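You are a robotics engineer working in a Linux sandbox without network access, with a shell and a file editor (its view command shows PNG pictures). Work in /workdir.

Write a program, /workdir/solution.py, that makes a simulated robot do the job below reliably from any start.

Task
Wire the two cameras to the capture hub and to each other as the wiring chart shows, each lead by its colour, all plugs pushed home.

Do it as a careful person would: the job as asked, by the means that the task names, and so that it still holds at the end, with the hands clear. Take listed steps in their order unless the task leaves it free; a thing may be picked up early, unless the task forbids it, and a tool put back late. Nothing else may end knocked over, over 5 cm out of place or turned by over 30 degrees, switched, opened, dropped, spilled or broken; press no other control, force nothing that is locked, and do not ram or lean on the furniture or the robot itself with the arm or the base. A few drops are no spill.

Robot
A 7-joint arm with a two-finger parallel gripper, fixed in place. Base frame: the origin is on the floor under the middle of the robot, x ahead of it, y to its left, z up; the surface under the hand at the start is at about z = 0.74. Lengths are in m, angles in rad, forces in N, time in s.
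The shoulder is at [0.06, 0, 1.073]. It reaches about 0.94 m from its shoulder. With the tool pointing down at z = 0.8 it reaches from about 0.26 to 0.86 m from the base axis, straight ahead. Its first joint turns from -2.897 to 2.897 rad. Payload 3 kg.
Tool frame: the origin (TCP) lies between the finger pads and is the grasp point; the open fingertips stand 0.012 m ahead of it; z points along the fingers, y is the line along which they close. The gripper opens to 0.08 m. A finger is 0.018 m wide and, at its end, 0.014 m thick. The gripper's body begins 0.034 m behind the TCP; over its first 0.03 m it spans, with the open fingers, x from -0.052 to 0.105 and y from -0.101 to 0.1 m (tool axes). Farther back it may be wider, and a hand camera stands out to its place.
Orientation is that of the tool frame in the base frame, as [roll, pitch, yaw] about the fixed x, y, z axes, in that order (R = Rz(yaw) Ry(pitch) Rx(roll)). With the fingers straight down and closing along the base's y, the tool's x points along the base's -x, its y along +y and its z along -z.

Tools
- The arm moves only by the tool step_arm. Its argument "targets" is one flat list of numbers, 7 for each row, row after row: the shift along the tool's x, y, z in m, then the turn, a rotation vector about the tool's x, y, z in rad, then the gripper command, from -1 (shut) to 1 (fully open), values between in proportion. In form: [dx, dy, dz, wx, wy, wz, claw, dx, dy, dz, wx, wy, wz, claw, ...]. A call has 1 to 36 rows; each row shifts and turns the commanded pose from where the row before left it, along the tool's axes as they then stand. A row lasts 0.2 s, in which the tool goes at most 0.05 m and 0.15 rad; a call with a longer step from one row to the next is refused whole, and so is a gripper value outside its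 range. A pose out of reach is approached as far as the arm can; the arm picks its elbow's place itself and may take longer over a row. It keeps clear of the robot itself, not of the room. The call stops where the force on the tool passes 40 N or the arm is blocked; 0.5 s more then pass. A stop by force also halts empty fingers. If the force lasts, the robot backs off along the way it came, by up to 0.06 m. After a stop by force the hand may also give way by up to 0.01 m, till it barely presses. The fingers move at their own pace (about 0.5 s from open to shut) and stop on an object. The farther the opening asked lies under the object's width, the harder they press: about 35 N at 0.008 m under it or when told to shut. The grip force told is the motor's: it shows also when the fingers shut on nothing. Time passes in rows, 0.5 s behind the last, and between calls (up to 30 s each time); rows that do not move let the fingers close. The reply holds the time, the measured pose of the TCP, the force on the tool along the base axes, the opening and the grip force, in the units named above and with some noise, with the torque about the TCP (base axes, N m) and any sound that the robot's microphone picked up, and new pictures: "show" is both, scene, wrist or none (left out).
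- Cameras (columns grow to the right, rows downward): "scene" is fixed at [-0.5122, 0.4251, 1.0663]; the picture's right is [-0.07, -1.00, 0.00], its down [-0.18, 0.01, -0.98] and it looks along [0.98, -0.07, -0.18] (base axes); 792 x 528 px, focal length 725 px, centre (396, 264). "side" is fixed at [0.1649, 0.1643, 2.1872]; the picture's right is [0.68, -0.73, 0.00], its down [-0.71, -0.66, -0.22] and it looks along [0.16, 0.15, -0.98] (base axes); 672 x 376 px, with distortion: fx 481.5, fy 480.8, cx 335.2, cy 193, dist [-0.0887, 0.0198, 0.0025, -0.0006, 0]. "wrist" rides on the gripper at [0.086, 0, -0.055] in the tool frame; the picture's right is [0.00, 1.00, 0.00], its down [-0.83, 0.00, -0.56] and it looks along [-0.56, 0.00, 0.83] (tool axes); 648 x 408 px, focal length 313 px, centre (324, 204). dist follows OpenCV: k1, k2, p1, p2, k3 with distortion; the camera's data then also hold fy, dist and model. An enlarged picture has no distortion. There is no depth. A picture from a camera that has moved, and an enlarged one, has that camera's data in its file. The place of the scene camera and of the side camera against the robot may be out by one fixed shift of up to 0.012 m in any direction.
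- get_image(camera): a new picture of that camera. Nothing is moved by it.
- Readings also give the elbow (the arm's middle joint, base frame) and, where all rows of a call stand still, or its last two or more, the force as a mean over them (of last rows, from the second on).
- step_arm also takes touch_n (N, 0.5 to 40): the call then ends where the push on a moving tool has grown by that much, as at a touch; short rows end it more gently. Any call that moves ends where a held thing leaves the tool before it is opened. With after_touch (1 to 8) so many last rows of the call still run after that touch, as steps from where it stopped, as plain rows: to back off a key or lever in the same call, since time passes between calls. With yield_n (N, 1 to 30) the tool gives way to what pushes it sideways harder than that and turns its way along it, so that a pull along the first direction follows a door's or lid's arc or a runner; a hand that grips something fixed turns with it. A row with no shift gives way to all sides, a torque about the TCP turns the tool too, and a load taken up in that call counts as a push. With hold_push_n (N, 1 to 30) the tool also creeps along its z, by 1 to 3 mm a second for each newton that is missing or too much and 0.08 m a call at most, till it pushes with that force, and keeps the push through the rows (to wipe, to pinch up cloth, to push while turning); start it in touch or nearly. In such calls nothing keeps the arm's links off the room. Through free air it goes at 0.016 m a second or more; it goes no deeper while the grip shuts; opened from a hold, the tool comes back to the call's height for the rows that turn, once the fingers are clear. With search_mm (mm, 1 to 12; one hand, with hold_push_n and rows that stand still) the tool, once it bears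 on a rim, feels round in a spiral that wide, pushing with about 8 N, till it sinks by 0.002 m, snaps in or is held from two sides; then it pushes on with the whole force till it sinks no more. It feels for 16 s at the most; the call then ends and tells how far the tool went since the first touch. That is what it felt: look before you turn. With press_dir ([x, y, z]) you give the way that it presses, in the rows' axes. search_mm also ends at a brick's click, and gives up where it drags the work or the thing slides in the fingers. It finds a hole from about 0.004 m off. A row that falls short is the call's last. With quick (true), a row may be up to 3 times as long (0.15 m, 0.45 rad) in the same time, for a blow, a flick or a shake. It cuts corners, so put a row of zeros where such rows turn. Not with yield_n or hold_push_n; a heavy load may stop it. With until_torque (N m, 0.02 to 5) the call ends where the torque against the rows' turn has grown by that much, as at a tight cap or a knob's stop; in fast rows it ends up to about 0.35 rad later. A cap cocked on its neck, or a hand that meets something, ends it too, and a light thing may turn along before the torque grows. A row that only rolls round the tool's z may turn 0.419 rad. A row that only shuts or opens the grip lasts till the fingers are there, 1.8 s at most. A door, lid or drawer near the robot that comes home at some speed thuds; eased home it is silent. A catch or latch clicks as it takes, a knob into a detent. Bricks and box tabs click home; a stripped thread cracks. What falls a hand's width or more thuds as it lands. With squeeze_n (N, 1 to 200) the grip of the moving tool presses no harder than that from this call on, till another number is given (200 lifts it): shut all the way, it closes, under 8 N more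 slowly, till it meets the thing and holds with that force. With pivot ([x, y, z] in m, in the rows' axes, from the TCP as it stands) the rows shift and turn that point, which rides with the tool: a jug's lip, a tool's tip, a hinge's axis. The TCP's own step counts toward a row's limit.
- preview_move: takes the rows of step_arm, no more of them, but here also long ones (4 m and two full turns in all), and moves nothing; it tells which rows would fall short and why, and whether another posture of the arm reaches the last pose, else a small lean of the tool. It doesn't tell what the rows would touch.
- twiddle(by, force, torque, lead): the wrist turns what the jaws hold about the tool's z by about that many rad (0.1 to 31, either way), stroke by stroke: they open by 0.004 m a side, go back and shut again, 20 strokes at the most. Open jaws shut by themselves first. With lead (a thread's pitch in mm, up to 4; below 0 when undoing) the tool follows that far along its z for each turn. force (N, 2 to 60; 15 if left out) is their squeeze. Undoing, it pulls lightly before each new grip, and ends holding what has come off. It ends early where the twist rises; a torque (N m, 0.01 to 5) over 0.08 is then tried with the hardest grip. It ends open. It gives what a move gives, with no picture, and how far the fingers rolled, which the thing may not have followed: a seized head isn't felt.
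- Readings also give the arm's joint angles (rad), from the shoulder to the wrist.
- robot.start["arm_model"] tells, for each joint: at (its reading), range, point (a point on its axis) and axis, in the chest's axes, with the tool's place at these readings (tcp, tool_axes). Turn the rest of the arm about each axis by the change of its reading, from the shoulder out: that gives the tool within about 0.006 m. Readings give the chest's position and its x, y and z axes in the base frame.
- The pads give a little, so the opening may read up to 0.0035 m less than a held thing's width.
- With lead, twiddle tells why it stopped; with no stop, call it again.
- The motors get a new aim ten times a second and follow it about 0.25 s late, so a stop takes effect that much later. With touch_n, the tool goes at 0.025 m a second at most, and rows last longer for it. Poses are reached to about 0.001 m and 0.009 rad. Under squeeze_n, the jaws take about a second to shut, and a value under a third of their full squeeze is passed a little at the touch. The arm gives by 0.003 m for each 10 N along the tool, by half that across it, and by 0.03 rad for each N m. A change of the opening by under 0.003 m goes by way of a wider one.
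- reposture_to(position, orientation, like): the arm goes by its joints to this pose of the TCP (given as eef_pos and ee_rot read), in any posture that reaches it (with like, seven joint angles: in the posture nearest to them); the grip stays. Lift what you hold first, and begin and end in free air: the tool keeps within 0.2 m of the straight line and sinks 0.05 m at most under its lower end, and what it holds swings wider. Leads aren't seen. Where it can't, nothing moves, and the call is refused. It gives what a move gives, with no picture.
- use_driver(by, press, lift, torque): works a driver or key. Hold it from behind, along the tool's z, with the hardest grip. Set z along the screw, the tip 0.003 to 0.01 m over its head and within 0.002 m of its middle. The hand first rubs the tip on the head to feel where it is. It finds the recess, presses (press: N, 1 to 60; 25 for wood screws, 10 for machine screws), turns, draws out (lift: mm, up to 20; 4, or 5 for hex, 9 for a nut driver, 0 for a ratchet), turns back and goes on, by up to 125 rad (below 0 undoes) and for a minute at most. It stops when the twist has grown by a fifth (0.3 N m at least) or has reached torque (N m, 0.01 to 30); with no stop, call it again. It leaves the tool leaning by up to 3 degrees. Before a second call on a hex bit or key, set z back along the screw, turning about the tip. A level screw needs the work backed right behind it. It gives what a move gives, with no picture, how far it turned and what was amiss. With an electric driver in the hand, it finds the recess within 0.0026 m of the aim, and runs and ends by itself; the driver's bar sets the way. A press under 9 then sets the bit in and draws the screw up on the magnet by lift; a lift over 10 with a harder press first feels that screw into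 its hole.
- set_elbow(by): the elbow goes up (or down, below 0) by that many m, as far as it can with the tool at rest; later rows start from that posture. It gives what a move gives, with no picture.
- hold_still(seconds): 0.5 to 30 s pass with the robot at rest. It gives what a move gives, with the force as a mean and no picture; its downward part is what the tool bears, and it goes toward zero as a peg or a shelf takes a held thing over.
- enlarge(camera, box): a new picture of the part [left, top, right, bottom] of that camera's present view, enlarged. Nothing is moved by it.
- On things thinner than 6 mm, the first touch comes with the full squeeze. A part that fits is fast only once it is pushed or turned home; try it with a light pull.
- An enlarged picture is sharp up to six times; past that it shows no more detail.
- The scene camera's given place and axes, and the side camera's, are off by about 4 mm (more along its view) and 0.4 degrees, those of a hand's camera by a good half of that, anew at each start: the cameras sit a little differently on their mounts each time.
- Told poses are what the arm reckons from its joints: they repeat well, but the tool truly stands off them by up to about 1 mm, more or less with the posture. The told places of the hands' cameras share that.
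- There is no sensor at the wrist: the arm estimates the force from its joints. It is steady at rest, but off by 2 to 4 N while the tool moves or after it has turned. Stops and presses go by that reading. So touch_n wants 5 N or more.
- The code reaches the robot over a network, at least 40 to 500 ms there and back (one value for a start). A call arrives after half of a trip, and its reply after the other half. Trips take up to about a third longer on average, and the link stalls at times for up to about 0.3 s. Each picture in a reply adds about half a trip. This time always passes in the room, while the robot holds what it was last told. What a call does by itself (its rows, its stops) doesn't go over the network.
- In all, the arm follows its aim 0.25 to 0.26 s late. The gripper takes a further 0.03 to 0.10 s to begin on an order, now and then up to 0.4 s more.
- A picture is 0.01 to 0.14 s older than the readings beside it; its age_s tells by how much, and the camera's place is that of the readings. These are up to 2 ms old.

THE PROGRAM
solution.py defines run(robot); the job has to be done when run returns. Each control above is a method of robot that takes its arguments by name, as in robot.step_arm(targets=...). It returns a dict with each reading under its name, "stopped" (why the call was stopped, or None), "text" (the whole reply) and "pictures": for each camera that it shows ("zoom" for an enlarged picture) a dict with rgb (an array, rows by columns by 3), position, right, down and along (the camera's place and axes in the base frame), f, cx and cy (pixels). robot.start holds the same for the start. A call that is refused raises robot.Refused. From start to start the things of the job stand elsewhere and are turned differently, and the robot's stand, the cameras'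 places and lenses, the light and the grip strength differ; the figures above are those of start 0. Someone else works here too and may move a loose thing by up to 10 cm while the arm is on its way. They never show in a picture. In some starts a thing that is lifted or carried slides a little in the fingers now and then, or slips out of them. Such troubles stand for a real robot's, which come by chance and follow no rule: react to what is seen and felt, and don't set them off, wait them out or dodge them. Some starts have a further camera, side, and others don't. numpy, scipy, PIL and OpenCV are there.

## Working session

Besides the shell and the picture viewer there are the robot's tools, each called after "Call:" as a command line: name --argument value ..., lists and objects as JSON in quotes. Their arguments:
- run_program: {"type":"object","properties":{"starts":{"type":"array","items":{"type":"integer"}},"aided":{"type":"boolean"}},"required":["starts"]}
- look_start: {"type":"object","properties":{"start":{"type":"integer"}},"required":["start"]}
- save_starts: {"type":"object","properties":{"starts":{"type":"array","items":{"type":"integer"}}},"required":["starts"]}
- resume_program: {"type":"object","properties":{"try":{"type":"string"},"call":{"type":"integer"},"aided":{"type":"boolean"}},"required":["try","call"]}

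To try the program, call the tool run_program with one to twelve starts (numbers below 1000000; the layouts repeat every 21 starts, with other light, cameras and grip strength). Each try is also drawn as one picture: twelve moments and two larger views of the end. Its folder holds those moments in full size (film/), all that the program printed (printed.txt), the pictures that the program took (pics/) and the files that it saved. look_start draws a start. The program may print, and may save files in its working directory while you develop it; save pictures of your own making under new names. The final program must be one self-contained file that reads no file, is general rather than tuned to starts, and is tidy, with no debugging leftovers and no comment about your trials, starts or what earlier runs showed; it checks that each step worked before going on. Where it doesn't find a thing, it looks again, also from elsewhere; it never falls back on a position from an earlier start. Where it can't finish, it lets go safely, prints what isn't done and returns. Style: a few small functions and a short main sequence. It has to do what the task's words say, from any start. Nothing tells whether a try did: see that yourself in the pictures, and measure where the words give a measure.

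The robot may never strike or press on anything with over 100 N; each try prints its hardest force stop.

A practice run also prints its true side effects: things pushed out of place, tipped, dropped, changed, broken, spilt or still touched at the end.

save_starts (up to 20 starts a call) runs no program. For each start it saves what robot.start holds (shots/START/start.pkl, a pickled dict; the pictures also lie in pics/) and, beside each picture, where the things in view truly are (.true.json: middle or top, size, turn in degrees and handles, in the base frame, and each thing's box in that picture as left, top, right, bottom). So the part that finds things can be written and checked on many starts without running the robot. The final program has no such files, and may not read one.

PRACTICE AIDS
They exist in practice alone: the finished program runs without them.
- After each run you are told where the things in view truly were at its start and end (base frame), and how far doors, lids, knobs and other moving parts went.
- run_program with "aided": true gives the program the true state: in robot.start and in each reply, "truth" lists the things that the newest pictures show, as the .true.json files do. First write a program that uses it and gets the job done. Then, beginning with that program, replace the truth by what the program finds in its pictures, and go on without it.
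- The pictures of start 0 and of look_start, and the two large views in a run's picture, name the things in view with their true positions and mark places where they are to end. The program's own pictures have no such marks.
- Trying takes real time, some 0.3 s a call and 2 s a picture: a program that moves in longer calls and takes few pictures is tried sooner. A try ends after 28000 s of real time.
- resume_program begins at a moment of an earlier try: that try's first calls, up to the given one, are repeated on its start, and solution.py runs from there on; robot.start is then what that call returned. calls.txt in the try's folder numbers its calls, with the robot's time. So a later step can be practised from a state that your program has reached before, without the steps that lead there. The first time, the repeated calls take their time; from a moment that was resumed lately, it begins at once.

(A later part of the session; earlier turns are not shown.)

```bash
cd /workdir && ls -la . src tmp runs && cat build.sh
```

```text
.:
total 92
drwxr-xr-x  9 agent agent  4096 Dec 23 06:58 .
drwxr-xr-x 22 root  root   4096 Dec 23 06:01 ..
drwxr-xr-x  2 agent agent  4096 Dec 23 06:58 __pycache__
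-rwxr-xr-x  1 agent agent   248 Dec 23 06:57 build.sh
drwxr-xr-x  2 agent agent  4096 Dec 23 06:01 pics
drwxr-xr-x 17 agent agent  4096 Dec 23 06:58 runs
drwxr-xr-x 42 agent agent  4096 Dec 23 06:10 shots
-rw-r--r--  1 agent agent 45040 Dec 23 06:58 solution.py
drwxr-xr-x  2 agent agent  4096 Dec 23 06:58 src
drwxr-xr-x  3 agent agent  4096 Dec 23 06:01 start0
drwxr-xr-x  2 agent agent  4096 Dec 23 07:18 tmp

runs:
total 68
drwxr-xr-x 17 agent agent 4096 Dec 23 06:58 .
drwxr-xr-x  9 agent agent 4096 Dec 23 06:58 ..
drwxr-xr-x  4 agent agent 4096 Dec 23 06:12 003_start0
drwxr-xr-x  4 agent agent 4096 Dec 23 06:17 004_start0
drwxr-xr-x  4 agent agent 4096 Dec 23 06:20 005_start0
drwxr-xr-x  4 agent agent 4096 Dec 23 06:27 006_start0
drwxr-xr-x  4 agent agent 4096 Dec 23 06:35 007_start1
drwxr-xr-x  4 agent agent 4096 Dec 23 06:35 007_start2
drwxr-xr-x  4 agent agent 4096 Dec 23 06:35 007_start3
drwxr-xr-x  4 agent agent 4096 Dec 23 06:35 007_start4
drwxr-xr-x  4 agent agent 4096 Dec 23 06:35 007_start5
drwxr-xr-x  4 agent agent 4096 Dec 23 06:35 007_start7
drwxr-xr-x  4 agent agent 4096 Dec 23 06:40 008_start0
drwxr-xr-x  4 agent agent 4096 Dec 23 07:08 009_start1
drwxr-xr-x  4 agent agent 4096 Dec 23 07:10 009_start2
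drwxr-xr-x  4 agent agent 4096 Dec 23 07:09 009_start4
drwxr-xr-x  4 agent agent 4096 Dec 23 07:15 009_start5

src:
total 76
drwxr-xr-x 2 agent agent 4096 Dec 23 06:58 .
drwxr-xr-x 9 agent agent 4096 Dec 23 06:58 ..
-rw-r--r-- 1 agent agent 5717 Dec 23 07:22 a_base.py
-rw-r--r-- 1 agent agent 7611 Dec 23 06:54 b_view.py
-rw-r--r-- 1 agent agent 4310 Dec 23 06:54 c_arm.py
-rw-r--r-- 1 agent agent 5383 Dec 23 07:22 d_rig.py
-rw-r--r-- 1 agent agent 4832 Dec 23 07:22 dev.py
-rw-r--r-- 1 agent agent 5188 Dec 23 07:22 e_leads.py
-rw-r--r-- 1 agent agent 6651 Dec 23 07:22 f_plan.py
-rw-r--r-- 1 agent agent 9070 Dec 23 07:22 g_work.py

tmp:
total 9664
drwxr-xr-x 2 agent agent    4096 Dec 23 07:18 .
drwxr-xr-x 9 agent agent    4096 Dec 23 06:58 ..
-rw-r--r-- 1 agent agent 1967041 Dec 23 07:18 a.png
-rw-r--r-- 1 agent agent 1875960 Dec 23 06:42 b.png
-rw-r--r-- 1 agent agent 5976217 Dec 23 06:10 c.png
-rw-r--r-- 1 agent agent     617 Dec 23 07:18 err.py
-rw-r--r-- 1 agent agent    2773 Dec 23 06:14 explib.py
-rw-r--r-- 1 agent agent     571 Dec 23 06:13 geo.py
-rwxr-xr-x 1 agent agent     312 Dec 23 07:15 lg.sh
-rw-r--r-- 1 agent agent    2500 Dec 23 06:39 main.py
-rw-r--r-- 1 agent agent     757 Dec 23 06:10 mont.py
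-rw-r--r-- 1 agent agent    2563 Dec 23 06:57 off.py
-rw-r--r-- 1 agent agent    2277 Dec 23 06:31 rig0.py
-rw-r--r-- 1 agent agent    1750 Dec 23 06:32 rigs.pkl
-rw-r--r-- 1 agent agent     751 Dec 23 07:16 seat.py
-rw-r--r-- 1 agent agent     530 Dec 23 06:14 showlog.py
-rw-r--r-- 1 agent agent    1261 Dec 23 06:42 t1.py
-rw-r--r-- 1 agent agent    2103 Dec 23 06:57 t2.py
-rw-r--r-- 1 agent agent     941 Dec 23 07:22 t3.py
-rw-r--r-- 1 agent agent     535 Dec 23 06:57 v.py
#!/bin/bash
# ./build.sh [dev] [extra.py]
cd /workdir
cat src/[a-z]_*.py > solution.py
if [ "$1" = dev ]; then cat src/dev.py >> solution.py; fi
if [ -n "$2" ]; then cat "$2" >> solution.py; fi
python -m py_compile solution.py && wc -l solution.py
```

```bash
cd /workdir && cat src/a_base.py src/b_view.py src/c_arm.py
```

```text
"""Wires the two cameras and the capture hub as the wiring chart shows.

A pose is [x, y, z, yaw, pitch, roll] in the rig's frame: the origin lies on the bench
under the middle of the hub's face, x points into the devices, y left, z up.
A plug's own frame sits in the middle of its body, x toward the tip. The hand's own frame
sits at the TCP, x away from the wrist camera, z from the fingertips toward the wrist.
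"""
from collections import Counter, namedtuple
from itertools import combinations, product

import cv2
import numpy as np
from scipy import ndimage
from scipy.spatial.transform import Rotation

MM, DEG = 0.001, np.pi / 180
BENCH_Z = 0.74
COLOURS = ("red", "green", "blue", "yellow", "black")

# The plugs, the devices (boxes from their low to their high corner) and the sockets from left to right.
Kind = namedtuple("Kind", "name width tip hole cable")
POWER = Kind("power", 13 * MM, 9 * MM, (3.5 * MM, 3.5 * MM), 0.29)
DATA = Kind("data", 18 * MM, 9 * MM, (6.8 * MM, 3.0 * MM), 0.29)
SYNC = Kind("sync", 13 * MM, 14 * MM, (2.4 * MM, 2.4 * MM), 0.5)
BODY_LENGTH, BODY_HEIGHT, RELIEF_LENGTH = 30 * MM, 12 * MM, 10 * MM
DEVICES = np.array([[[0, 130, 36], [120, 230, 74]], [[0, -94, 0], [107, 94, 74]],
                    [[0, -230, 36], [120, -130, 74]]]) * MM
CHART_ZONE = np.array([[[85 + 0.4 * z, -310, z], [400, 310, z + 50]] for z in range(0, 300, 50)]) * MM
Socket = namedtuple("Socket", "device kind y")
SOCKETS = [Socket(device, kind, y * MM) for device, kind, y in (
    ("camera A", POWER, 213), ("camera A", DATA, 180), ("camera A", SYNC, 147),
    ("the hub", POWER, 66), ("the hub", DATA, 22), ("the hub", DATA, -22), ("the hub", POWER, -66),
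    ("camera B", POWER, -147), ("camera B", DATA, -180), ("camera B", SYNC, -213))]
SOCKET_Z = 50 * MM

# The robot.
SHOULDER = np.array([0.06, 0, 1.073])
TOOL_AXES = np.diag([-1.0, 1.0, -1.0])
WIDE_OPEN, FINGER_WIDTH, FINGER_THICKNESS, FINGERTIP = 80 * MM, 18 * MM, 14 * MM, 12 * MM
TRAVEL_Z, CARRY_Z = 112 * MM, 70 * MM


class Trouble(Exception):
    """A step did not work out."""


# ---------------------------------------------------------------- geometry

def pose(x=0.0, y=0.0, z=0.0, yaw=0.0, pitch=0.0, roll=0.0):
    return np.array([x, y, z, yaw, pitch, roll], float)


def axes(p):
    (cy, cp, cr), (sy, sp, sr) = np.cos(p[3:]), np.sin(p[3:])
    return np.array([[cy * cp, cy * sp * sr - sy * cr, cy * sp * cr + sy * sr],
                     [sy * cp, sy * sp * sr + cy * cr, sy * sp * cr - cy * sr],
                     [-sp, cp * sr, cp * cr]])


def as_pose(position, R):
    return pose(*position, np.arctan2(R[1, 0], R[0, 0]), -np.arcsin(np.clip(R[2, 0], -1, 1)),
                np.arctan2(R[2, 1], R[2, 2]))


def place(p, points):
    """Points given in the frame p, in the frame that p is given in."""
    return np.asarray(points) @ axes(p).T + p[:3]


def local(p, points):
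    return (np.asarray(points) - p[:3]) @ axes(p)


def compose(a, b):
    return as_pose(place(a, b[:3]), axes(a) @ axes(b))


def invert(p):
    return as_pose(local(p, np.zeros(3)), axes(p).T)


def level(p, z=0.0):
    return pose(p[0], p[1], z, p[3])


def raised(p, z):
    return pose(p[0], p[1], z, *p[3:])


def distance(a, b):
    return np.linalg.norm(np.subtract(a[:2], b[:2]))


def wrap(angle, period=2 * np.pi):
    return (angle + period / 2) % period - period / 2


def lattice(*lines):
    return np.stack(np.meshgrid(*lines, indexing="ij"), -1)


def block(low, high, step=np.inf):
    """Points filling a box at most step apart; its corners alone without a step."""
    counts = np.maximum(np.ceil(np.abs(np.subtract(high, low)) / step), np.not_equal(low, high)).astype(int) + 1
    return lattice(*map(np.linspace, low, high, counts)).reshape(-1, 3)


def ring(x, radius):
    angles = np.linspace(0, 2 * np.pi, 20, endpoint=False)
    return np.stack([np.full(20, x), radius * np.cos(angles), radius * np.sin(angles)], 1)


def both_sides(points, opening):
    return [(points + [0, opening / 2, 0]) * [1, side, 1] for side in (1, -1)]


def plug_shape(kind):
    """The convex parts of a plug: its rounded body and its strain relief."""
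    radius = 1.8 * MM
    half = np.array([BODY_LENGTH, kind.width, BODY_HEIGHT]) / 2
    ball = block([-1] * 3, [1] * 3, 0.5)
    ball = ball[np.abs(ball).max(1) == 1]
    ball *= radius / np.linalg.norm(ball, axis=1, keepdims=True)
    body = np.vstack([c + ball[(ball * c >= 0).all(1)] for c in block(radius - half, half - radius)])
    return [body, np.vstack([ring(-half[0], 4 * MM), ring(-half[0] - RELIEF_LENGTH, 2.7 * MM)])]


def hole_shape(socket):
    w, h = socket.kind.hole
    return (block([0, -w, -h], [0, w, h]) if socket.kind is DATA else ring(0, w)) + [0, socket.y, SOCKET_Z]


def home(socket):
    """The pose of a plug that is pushed home."""
    return pose(-BODY_LENGTH / 2, socket.y, SOCKET_Z)


def pad_shape(opening):
    back, top = block([-8.75, -0.2, -8.6], [-8.75, 9.4, 6]), block([-8.75, 0.3, 6], [8.75, 7.9, 6.3])
    return both_sides(back * MM, opening) + both_sides(top * MM, opening)


def finger_shape(opening, step=np.inf):
    tip = block([-9, 0, -12], [9, 14, 7], step / MM)
    root = block([-10, 8, 7], [10, 15, 35], step / MM)
    root[:, 1] += np.minimum(root[:, 2] - 7, 18) * np.where(root[:, 1] > 11, 0.7, 0.25)
    return both_sides(tip * MM, opening) + both_sides(root * MM, opening)


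HAND_UNDERSIDE = MM * np.vstack([block([-22, -101, 35], [22, 101, 35], 9), block([-30, -35, 35], [30, 35, 35], 15),
                                 block([30, -14, 47], [54, 14, 47], 12), block([-98, -13, 53], [-30, 13, 53], 13),
                                 block([-114, -13, 75], [-114, 13, 75])])
FINGER = np.vstack(finger_shape(0, 8 * MM))


# ---------------------------------------------------------------- pictures

class View:
    """A picture of the wrist camera, placed in the rig's frame."""

    def __init__(self, picture, arm):
        self.rgb = picture["rgb"].astype(np.float32) / np.float32(arm.white)
        self.grey = self.rgb.mean(2)
        self.hand, self.opening, self.obstacles = arm.hand, arm.opening, arm.obstacles()
        self.eye = local(arm.frame, picture["position"]) + axes(self.hand) @ arm.mount_error
        self.axes = axes(arm.frame).T @ np.array([picture[k] for k in ("right", "down", "along")]).T
        self.f, self.centre = picture["f"], np.array([picture["cx"], picture["cy"]]) - 0.5
        self.tints = {}

    def project(self, points):
        """Pixels and depths of points."""
        p = (np.asarray(points) - self.eye) @ self.axes
        depth = np.maximum(p[..., 2], 1e-3)
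        return self.centre + self.f * p[..., :2] / depth[..., None], depth

    def sample(self, image, pixels):
        """The image's values at these pixels; NaN outside of it."""
        return ndimage.map_coordinates(image, np.moveaxis(pixels[..., ::-1], -1, 0), order=1, cval=np.nan)

    def at(self, image, points):
        return self.sample(image, self.project(points)[0])

    def covered_by(self, parts, margin):
        mask = np.zeros(self.grey.shape, np.uint8)
        for part in parts:
            pixels, depth = self.project(part)
            if depth.min() > 5 * MM:
                cv2.fillConvexPoly(mask, cv2.convexHull(np.round(pixels).astype(np.int32)), 1)
        return cv2.dilate(mask, np.ones((2 * margin + 1,) * 2, np.uint8)) > 0

    def contrast(self, colour):
        """An image that is high on things of this colour and drops at their edges."""
        r, g, b = np.moveaxis(self.rgb, 2, 0)
        if colour == "black":
            return -0.6 * self.rgb.max(2)
        return {"red": r - np.maximum(g, b), "green": g - np.maximum(r, b),
                "blue": b - np.maximum(r, g), "yellow": np.minimum(r, g) - b}[colour]

    def tint(self, colour):
        """Per pixel, from 0 to 1, how surely this colour shows; NaN where a lead would be hidden."""
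        if not self.tints:
            value = self.rgb.max(2)
            shares = np.array([self.contrast(c) for c in COLOURS[:4]]) / (value + 12)
            for c, share in zip(COLOURS, shares):
                self.tints[c] = np.clip((share - 0.13) / 0.2, 0, 1) * (share == shares.max(0))
            window = np.ones((int(34 * MM * self.f / self.eye[2]) | 1,) * 2, np.uint8)
            ground = cv2.morphologyEx(cv2.blur(value, (3, 3)), cv2.MORPH_CLOSE, window)
            black = np.clip((0.66 - value / (ground + 1)) / 0.26, 0, 1) * np.clip((0.3 - shares.max(0)) / 0.1, 0, 1)
            whole_rig = block(DEVICES.min((0, 1)), DEVICES.max((0, 1)))
            black[(ground < 0.45 * np.percentile(value, 80)) | self.covered_by([whole_rig], 2)] = np.nan
            self.tints["black"] = black
            hidden = self.covered_by([place(self.hand, p) for p in finger_shape(self.opening)], 4)
            hidden |= self.covered_by([block(*box) for box in self.obstacles], 2)
            for image in self.tints.values():
                image[hidden] = np.nan
        return self.tints[colour]


def shows(views, colour, points):
    """From 0 to 1, how surely the views agree that something of this colour is at these points."""
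    values = np.array([v.at(v.tint(colour), points) for v in views])
    return np.where(np.isfinite(values).sum(0) > 1, np.fmin.reduce(values), 0)


def silhouette(view, parts, at):
    """Points on the outline of convex parts as the view sees them, and the outline's normals."""
    hulls = []
    for part in parts:
        pixels = view.project(place(at, part))[0]
        order = cv2.convexHull(pixels.astype(np.float32), returnPoints=False)[:, 0]
        sides = np.roll(pixels[order], -1, 0) - pixels[order]
        lengths = np.linalg.norm(sides, axis=1) + 1e-9
        hulls.append((part[order], pixels[order], sides[:, ::-1] * [1, -1] / lengths[:, None], lengths))
    found = []
    for corners, _, normals, lengths in hulls:
        ends = np.cumsum(lengths)
        along = (np.arange(60) + 0.5) / 60 * ends[-1]
        k = np.searchsorted(ends, along)
        share = ((ends[k] - along) / lengths[k])[:, None]
        points = share * corners[k] + (1 - share) * np.roll(corners, -1, 0)[k]
        pixels = view.project(place(at, points))[0]
        keep = ~np.any([(((pixels[:, None] - c) * n).sum(2) < -0.3).all(1) for _, c, n, _ in hulls], 0)
        found.append((points[keep], normals[k][keep]))
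    return [np.vstack(column) for column in zip(*found)]


def find_edges(view, image, points, normals, reach):
    """For each point, the pixel within reach along its normal where the image drops most, and by how much."""
    pixels, depth = view.project(points)
    scale = view.f / np.median(depth)
    span = max(reach * scale, 2.0)
    steps = np.arange(-span - 1, span + 1.01, 0.5)
    profile = view.sample(image, pixels[:, None] + steps[:, None] * normals[:, None])
    drop = np.nan_to_num(profile[:, :-4] - profile[:, 4:])
    best = np.argmax(drop * (1 - 0.5 * (steps[2:-2] / span) ** 2), 1)
    weights = np.maximum(drop, 1e-6) ** 2 * (np.abs(np.arange(drop.shape[1]) - best[:, None]) <= 2)
    offset = (weights * steps[2:-2]).sum(1) / weights.sum(1)
    shown = np.isfinite(profile[:, len(steps) // 2])
    return pixels + offset[:, None] * normals, np.where(shown, drop[np.arange(len(best)), best], np.nan), scale


def fit(parts, views, colour, guess, slack, reach, start=pose()):
    """Fits the outline of convex parts to edges in the views.

    slack tells how far the pose is expected to lie from guess, in guess's own axes; the search
    begins start away from it. Returns the pose and the share of the outline that lies on an edge.
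    """
    images = [cv2.GaussianBlur(v.contrast(colour) / (np.median(v.grey[::4, ::4]) + 20), (0, 0), 1.0) for v in views]

    def misses(change):
        at = compose(guess, change)
        return np.concatenate([((v.project(place(at, p))[0] - e) * n).sum(1) / s for v, p, n, e, _, s in matches])

    change = start
    for span in np.geomspace(reach, 0.6 * MM, 6):
        matches, at = [], compose(guess, change)
        for view, image in zip(views, images):
            points, normals = silhouette(view, parts, at)
            matches.append((view, points, normals, *find_edges(view, image, place(at, points), normals, span)))
        strength = np.concatenate([m[4] for m in matches])
        weight = np.clip(np.nan_to_num(strength) / 0.04, 0, 1)
        for _ in range(2):
            error = misses(change)
            slope = np.stack([(misses(change + 1e-5 * e) - error) / 1e-5 for e in np.eye(6)], 1)
            trust = weight / (1 + (3 * error / span) ** 2) / (1.2 * MM) ** 2
            change = change - np.linalg.solve(slope.T * trust @ slope + np.diag(slack ** -2.0),
                                              slope.T * trust @ error + change / slack ** 2)
    on_edge = (weight > 0.5) & (np.abs(misses(change)) < 0.4 * MM)
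    return compose(guess, change), on_edge.sum() / max(np.isfinite(strength).sum(), 50)


def best_fit(parts, views, colour, guess, slack, reach, starts, enough):
    """The best of fits begun at several starts; the first that is good enough ends the search."""
    fits = []
    for start in starts:
        fits.append(fit(parts, views, colour, guess, slack, reach, start))
        if fits[-1][1] > enough:
            break
    return max(fits, key=lambda found: found[1])


# ---------------------------------------------------------------- the arm

class Arm:
    """Moves the hand and takes pictures, all in the rig's frame."""

    def __init__(self, robot):
        self.robot, self.reply, self.claw = robot, robot.start, 1.0
        self.frame, self.mount_error, self.white = pose(z=BENCH_Z), np.zeros(3), np.ones(3)
        self.seated, self.heard = set(), ""

    @property
    def hand(self):
        tool = Rotation.from_euler("xyz", self.reply["ee_rot"]).as_matrix()
        return compose(invert(self.frame), as_pose(self.reply["eef_pos"], tool @ TOOL_AXES))

    @property
    def opening(self):
        return self.reply["width"]

    def obstacles(self):
        """The boxes round the devices and the seated plugs."""
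        plugs = [[[-BODY_LENGTH - RELIEF_LENGTH, s.y - s.kind.width / 2, SOCKET_Z - BODY_HEIGHT / 2],
                  [0, s.y + s.kind.width / 2, SOCKET_Z + BODY_HEIGHT / 2]] for s in self.seated]
        return np.array([*DEVICES, *plugs])

    def stretch(self, hand):
        """How far the arm has to stretch for this pose: under 0 with ease, over 1 not at all."""
        up = axes(hand)[:, 2]
        wrist = hand[:3] + 0.207 * up - local(self.frame, SHOULDER)
        bearing = np.arctan2(wrist[1], wrist[0])
        if not -112 * DEG < hand[3] - bearing < 190 * DEG or abs(hand[3]) > 155 * DEG:
            return np.inf
        outward = wrist - up * (wrist @ up)
        return (np.linalg.norm(wrist - 0.088 * outward / np.linalg.norm(outward)) - 0.67) / 0.033

    def fits(self, hand, opening, margin=4 * MM):
        """Whether the hand can come down to this pose without touching the rig or the chart."""
        if self.stretch(hand) > 1:
            return False
        points = place(hand, np.vstack([HAND_UNDERSIDE, FINGER + np.sign(FINGER + 1e-9) * [0, opening / 2, 0]]))
        boxes = np.vstack([self.obstacles(), CHART_ZONE])[:, :, None]
        inside = (points[:, :2] > boxes[:, 0, :, :2] - margin).all(2) & (points < boxes[:, 1] + margin).all(2)
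        return not inside.any()

    def step(self, rows, **options):
        """Runs rows of shifts and turns along the hand's own axes; tells why they were stopped, if so."""
        targets = [float(v) for row in rows for v in (*TOOL_AXES @ row[:3], *TOOL_AXES @ row[3:], self.claw)]
        self.reply = self.robot.step_arm(targets=targets, **options)
        self.heard += "".join(line for line in self.reply["text"].splitlines() if line.startswith("heard"))
        return self.reply["stopped"]

    def rows(self, goals, pace):
        path = [self.hand]
        for goal in goals:
            change = goal - path[-1]
            count = int(max(np.linalg.norm(change[:3]) / 0.045, np.abs(change[3:]).sum() / 0.14) / pace) + 1
            path += [*np.linspace(path[-1], goal, count + 1)[1:], goal]
        return [np.r_[local(a, b[:3]), Rotation.from_matrix(axes(a).T @ axes(b)).as_rotvec()]
                for a, b in zip(path, path[1:])]

    def move(self, *goals, pace=1.0):
        rows = self.rows(goals, pace)
        for first in range(0, len(rows), 36):
            if self.step(rows[first:first + 36]):
                raise Trouble(f"the hand was stopped ({self.reply['stopped']})")

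    def feel(self, goal):
        """Moves slowly to goal or to a touch on the way; tells how far from goal it ended."""
        self.step(self.rows([goal], 0.12), touch_n=12)
        return np.linalg.norm(goal[:3] - self.hand[:3])

    def travel(self, goal, *further):
        """Goes to goal above everything on the bench, and on from there."""
        over = [raised(p, TRAVEL_Z) for p in (self.hand, goal) if p[2] < TRAVEL_Z - 3 * MM]
        self.move(*over, goal, *further)

    def aim_jaws(self, opening):
        """Sets the opening that the jaws take on during the next move."""
        self.claw = float(np.clip(2 * opening / WIDE_OPEN - 1, -1, 1))

    def jaws(self, opening):
        self.aim_jaws(opening)
        self.step(np.zeros((4, 6)))

    def look(self, box=None):
        reply = self.robot.enlarge(camera="wrist", box=box) if box else self.robot.get_image(camera="wrist")
        return View(reply["pictures"]["zoom" if box else "wrist"], self)

    def look_from(self, hand, box=None):
        self.travel(hand)
        return self.look(box)
```

```bash
cd /workdir && cat src/d_rig.py src/e_leads.py
```

```text
# ---------------------------------------------------------------- the rig and its chart

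BETWEEN_FINGERS, MIDDLE_OF_PICTURE = [216, 262, 432, 398], [162, 102, 486, 306]


def rig_template(step):
    """The brightness of the devices' tops, and where it counts."""
    x, y = np.moveaxis(np.abs(lattice(np.arange(0, 0.12, step), np.arange(-0.23, 0.23, step)) + step / 2), 2, 0)
    camera, hub = y > 0.13, (y < 0.093) & (x < 0.106)
    letters = (np.abs(y - 0.18) < 0.014) & (np.abs(x - 0.05) < 0.03)
    name = (y < 0.063) & (np.abs(x - 0.035) < 0.007)
    return np.select([letters, camera, name], [0.3, 1.0, 0.7], 0.2).astype(np.float32), np.float32(camera | hub)


def match_rig(view, guess):
    """The pose near guess where the view looks most like the three devices, and the likeness."""
    image = np.log(view.grey + 10)
    for step, span, turns in ((4 * MM, 0.28, np.arange(-30, 31, 3)), (2 * MM, 0.02, np.arange(-3, 3.1, 0.5))):
        template, mask = rig_template(step)
        grid = lattice(np.arange(-span, 0.12 + span, step) + step / 2, np.arange(-0.23 - span, 0.23 + span, step) + step / 2,
                       [DEVICES[0, 1, 2]])[:, :, 0]
        matches = []
        for turned in (guess + pose(yaw=turn * DEG) for turn in turns):
            top = np.nan_to_num(view.at(image, place(turned, grid)), nan=np.median(image))
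            scores = cv2.matchTemplate(top, template, cv2.TM_CCOEFF_NORMED, mask=mask)
            scores = np.where(scores <= 1, scores, 0)
            shift = np.array(np.unravel_index(scores.argmax(), scores.shape)) * step - span
            matches.append((compose(turned, pose(*shift)), scores.max()))
        guess, likeness = max(matches, key=lambda match: match[1])
    return guess, likeness


def find_rig(arm):
    """Looks over the bench till the devices show; sets the arm's frame on them and the camera's white."""
    for bearing in np.array([45, 20, 70, 95, 45, -5, -30]) * DEG:
        view = arm.look_from(compose(pose(yaw=bearing), pose(0.58, 0, 0.41)))
        rig, likeness = match_rig(view, compose(pose(yaw=bearing), pose(0.7)))
        if likeness > 0.75:
            bench = place(rig, block([-0.15, -0.25, 0], [-0.04, 0.25, 0], 0.01))
            white = np.array([np.nanmedian(view.at(view.rgb[..., k], bench)) for k in range(3)])
            arm.frame, arm.white = compose(arm.frame, rig), white / white.mean()
            return
    raise Trouble("the devices are not to be seen")


def calibrate_camera(arm):
    """Finds how the wrist camera sits on its mount, from where it sees the finger pads."""
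    arm.aim_jaws(30 * MM)
    starts = [pose(0, y * MM, z * MM) for y, z in product((0, -4, 4), (0, -3, 3, -6, 6))]
    for y in (0.0, 0.08, -0.08, 0.16):
        view = arm.look_from(pose(-0.2, y, TRAVEL_Z, 0, 14 * DEG), BETWEEN_FINGERS)
        pads, quality = best_fit(pad_shape(view.opening), [view], "black", view.hand,
                                 pose(*[5 * MM] * 3, *[1e-4] * 3), 4 * MM, starts, 0.9)
        if quality > 0.55:
            arm.mount_error = -local(view.hand, pads[:3])
            return
    raise Trouble("the finger pads are not to be made out")


def socket_views(arm, back):
    arm.aim_jaws(WIDE_OPEN)
    return [arm.look_from(pose(-back, device[:, 1].mean(), TRAVEL_Z), MIDDLE_OF_PICTURE) for device in DEVICES]


def locate_sockets(arm):
    """Sets the arm's frame and the camera's height exactly, by the holes of all the sockets."""
    starts = [pose(x * MM, y * MM) for x, y in product((0, -5, 5), repeat=2)]
    for back in (45 * MM, 60 * MM, 30 * MM):
        rig, quality = best_fit([hole_shape(s) for s in SOCKETS], socket_views(arm, back), "black", pose(),
                                pose(8 * MM, 8 * MM, 3 * MM, 2 * DEG, 1e-4, 1e-4), 5 * MM, starts, 0.6)
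        if quality > 0.4:
            arm.frame = compose(arm.frame, level(rig))
            arm.mount_error[2] -= rig[2]
            return
    raise Trouble("the sockets are not to be made out")


def chart_marks(view):
    """The colours of the chart's row of plug marks from left to right, if the whole row shows."""
    marks = []
    for colour in COLOURS:
        solid = cv2.morphologyEx(np.uint8(view.tint(colour) > 0.5), cv2.MORPH_OPEN, np.ones((8, 5), np.uint8))
        _, _, sizes, centres = cv2.connectedComponentsWithStats(solid)
        marks += [(centre, colour) for centre, size in zip(centres, sizes) if size[2] < 20 and 9 < size[3] < 36]
    centres = np.array([centre for centre, _ in marks]).reshape(-1, 2)
    for a, b in combinations(centres, 2):
        along = (b - a) / np.linalg.norm(b - a)
        row = [mark for mark in marks if abs((mark[0] - a) @ [-along[1], along[0]]) < 4]
        colours = [colour for _, colour in sorted(row, key=lambda mark: -mark[0][0])]
        if sorted(colours) == sorted(2 * COLOURS):
            return colours
    return []


def read_chart(arm):
    """For each colour, its two sockets from left to right."""
    for x, y in ((-0.06, 0), (-0.06, 0.07), (-0.06, -0.07), (-0.11, 0), (-0.02, 0)):
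        marks = chart_marks(arm.look_from(pose(x, y, 0.3, 0, -22 * DEG)))
        wiring = {colour: [s for s, mark in zip(SOCKETS, marks) if mark == colour] for colour in marks}
        if wiring and all(left.kind is right.kind for left, right in wiring.values()):
            return wiring
    raise Trouble("the chart is not to be read")


# ---------------------------------------------------------------- finding the leads

BENCH_STEP = 2 * MM
BENCH_GRID = lattice(np.arange(-0.31, 0.12, BENCH_STEP), np.arange(-0.53, 0.47, BENCH_STEP), [BODY_HEIGHT / 2])[:, :, 0]


def survey(arm, back=0.0):
    """For each colour, a map over BENCH_GRID of where it shows."""
    arm.aim_jaws(WIDE_OPEN)
    stations = sorted((0.25, -0.02, -0.29), reverse=bool(arm.hand[1] > 0))
    views = [arm.look_from(pose(-0.167 - back, y, 0.29, 0, 3 * DEG)) for y in stations]
    nearness = np.array([np.linalg.norm(BENCH_GRID - v.eye, axis=2) ** -8 for v in views])
    maps = {}
    for colour in COLOURS:
        seen = np.array([v.at(v.tint(colour), BENCH_GRID) for v in views])
        weights = nearness * np.isfinite(seen)
        maps[colour] = np.float32((np.nan_to_num(seen) * weights).sum(0) / (weights.sum(0) + 1e-9))
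    return maps


def plug_kernel(kind, yaw):
    """Weights that favour a plug's body with a cable behind it and nothing of its colour beside it."""
    line = np.arange(-21, 22) * BENCH_STEP
    x, y, _ = np.moveaxis(local(pose(yaw=yaw), lattice(line, line, [0])[:, :, 0]), 2, 0)
    aside = np.abs(y) - kind.width / 2
    body = (np.abs(x) < 14 * MM) & (aside < -1 * MM)
    cable = (x < -15 * MM) & (x > -38 * MM) & (np.abs(y) < 2 * MM)
    flanks = (np.abs(x) < 20 * MM) & (aside > 3 * MM) & (aside < 7 * MM)
    shoulders = (np.abs(np.abs(x) - 26 * MM) < 5 * MM) & (np.abs(np.abs(y) - 8 * MM) < 2.5 * MM)
    return np.float32(sum(w * part / part.sum() for w, part in ((0.8, body), (0.2, cable), (-0.3, flanks), (-0.4, shoulders))))


def find_plugs(maps, colour, kind, count):
    """The rough poses of up to count loose plugs of this colour, from left to right."""
    yaws = np.arange(-180, 180, 12) * DEG
    scores = np.array([cv2.filter2D(maps[colour], -1, plug_kernel(kind, yaw)) for yaw in yaws])
    plugs = []
    while len(plugs) < count and scores.max() > 0.64:
        turn, row, column = np.unravel_index(scores.argmax(), scores.shape)
        plugs.append(pose(*BENCH_GRID[row, column], yaws[turn]))
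        scores[:, (np.abs(local(plugs[-1], BENCH_GRID)[..., :2]) < [34 * MM, 12 * MM]).all(2)] = 0
    return sorted(plugs, key=lambda plug: -plug[1])


def close_views(arm, spot):
    """Three views of a spot on the bench, from different sides."""
    views = []
    for x, y in ((-45, 62), (-45, -62), (25, 0)):
        hand = pose(spot[0] + x * MM, spot[1] + y * MM, TRAVEL_Z)
        inward = local(arm.frame, SHOULDER)[:2] - hand[:2]
        while not arm.fits(hand, WIDE_OPEN):
            hand[:2] += 0.01 * inward
        views.append(arm.look_from(hand))
    return views


def measure_plug(views, colour, kind, rough):
    """The exact pose of the plug that lies near rough."""
    starts = [pose(), pose(yaw=np.pi), pose(roll=0.7), pose(roll=-0.7), pose(z=6 * MM), pose(yaw=0.3), pose(yaw=-0.3),
              pose(z=3 * MM, roll=np.pi / 2)]
    slack = pose(10 * MM, 10 * MM, 6 * MM, 3.0, 0.3, 0.8)
    plug, quality = best_fit(plug_shape(kind), views, colour, rough, slack, 5 * MM, starts, 0.8)
    if quality < 0.4:
        raise Trouble(f"the {colour} plug is not where it was seen")
    plug[5] = wrap(plug[5], np.pi if kind is DATA else np.pi / 2)
    return plug


def trace_cable(views, colour, plug):
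    """Poses along the cable behind a plug, 5 mm apart, each facing the plug."""
    spot = place(plug, [-BODY_LENGTH / 2 - RELIEF_LENGTH, 0, 0])
    choices = lattice(np.linspace(-0.3, 0.3, 7), np.linspace(-0.25, 0.25, 9), np.linspace(-0.4, 0.4, 5)).reshape(-1, 3)
    kink, bend, slope = choices.T[:, :, None]
    yaw, path = plug[3], []
    while len(path) < 26:
        yaws = yaw + kink + bend * (np.arange(5) + 0.5)
        ahead = spot + 5 * MM * np.stack([-np.cos(yaws), -np.sin(yaws), slope + 0 * yaws], 2).cumsum(1)
        ahead[..., 2] = np.maximum(ahead[..., 2], 2 * MM)
        scores = shows(views, colour, ahead).mean(1) - np.abs(choices) @ [0.2, 0.2, 0] - 0.1 * choices[:, 2]
        best = scores.argmax()
        if scores[best] < 0.25:
            break
        spot, yaw = ahead[best, 0], yaws[best, 0] + bend[best, 0] / 2
        path.append(pose(*spot, wrap(yaw)))
    return path


def is_covered(views, colour, kind, plug):
    """Whether another lead lies across the plug or hangs over it."""
    above = block([-22 * MM, -4 * MM, 7 * MM], [BODY_LENGTH / 2 + kind.tip, 4 * MM, 40 * MM], 2 * MM)
    points = place(level(plug, plug[2]), above)
    return sum((shows(views, other, points) > 0.6).sum() for other in COLOURS if other != colour) > 4


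def crowding(views, colour, hand, opening):
    """How much of the leads is in the way of fingers that come down to hand; 1 for a cable under both tips."""
    half = opening / 2 + FINGER_THICKNESS + 1 * MM
    zone = lattice(np.arange(-11, 12, 2) * MM, np.arange(-half, half, 2 * MM), np.array([2.5, 8, 13, 19, 25, 31]) * MM)
    points = place(level(hand), zone)
    under_tips = np.abs(zone[..., 1]) > opening / 2
    taken = np.any([(shows(views, c, points) > 0.6) & (under_tips | (c != colour)) for c in COLOURS], 0)
    return (taken * np.where(under_tips, 1, 2) * [1, 0, 4, 4, 2, 2]).sum() / 50
```

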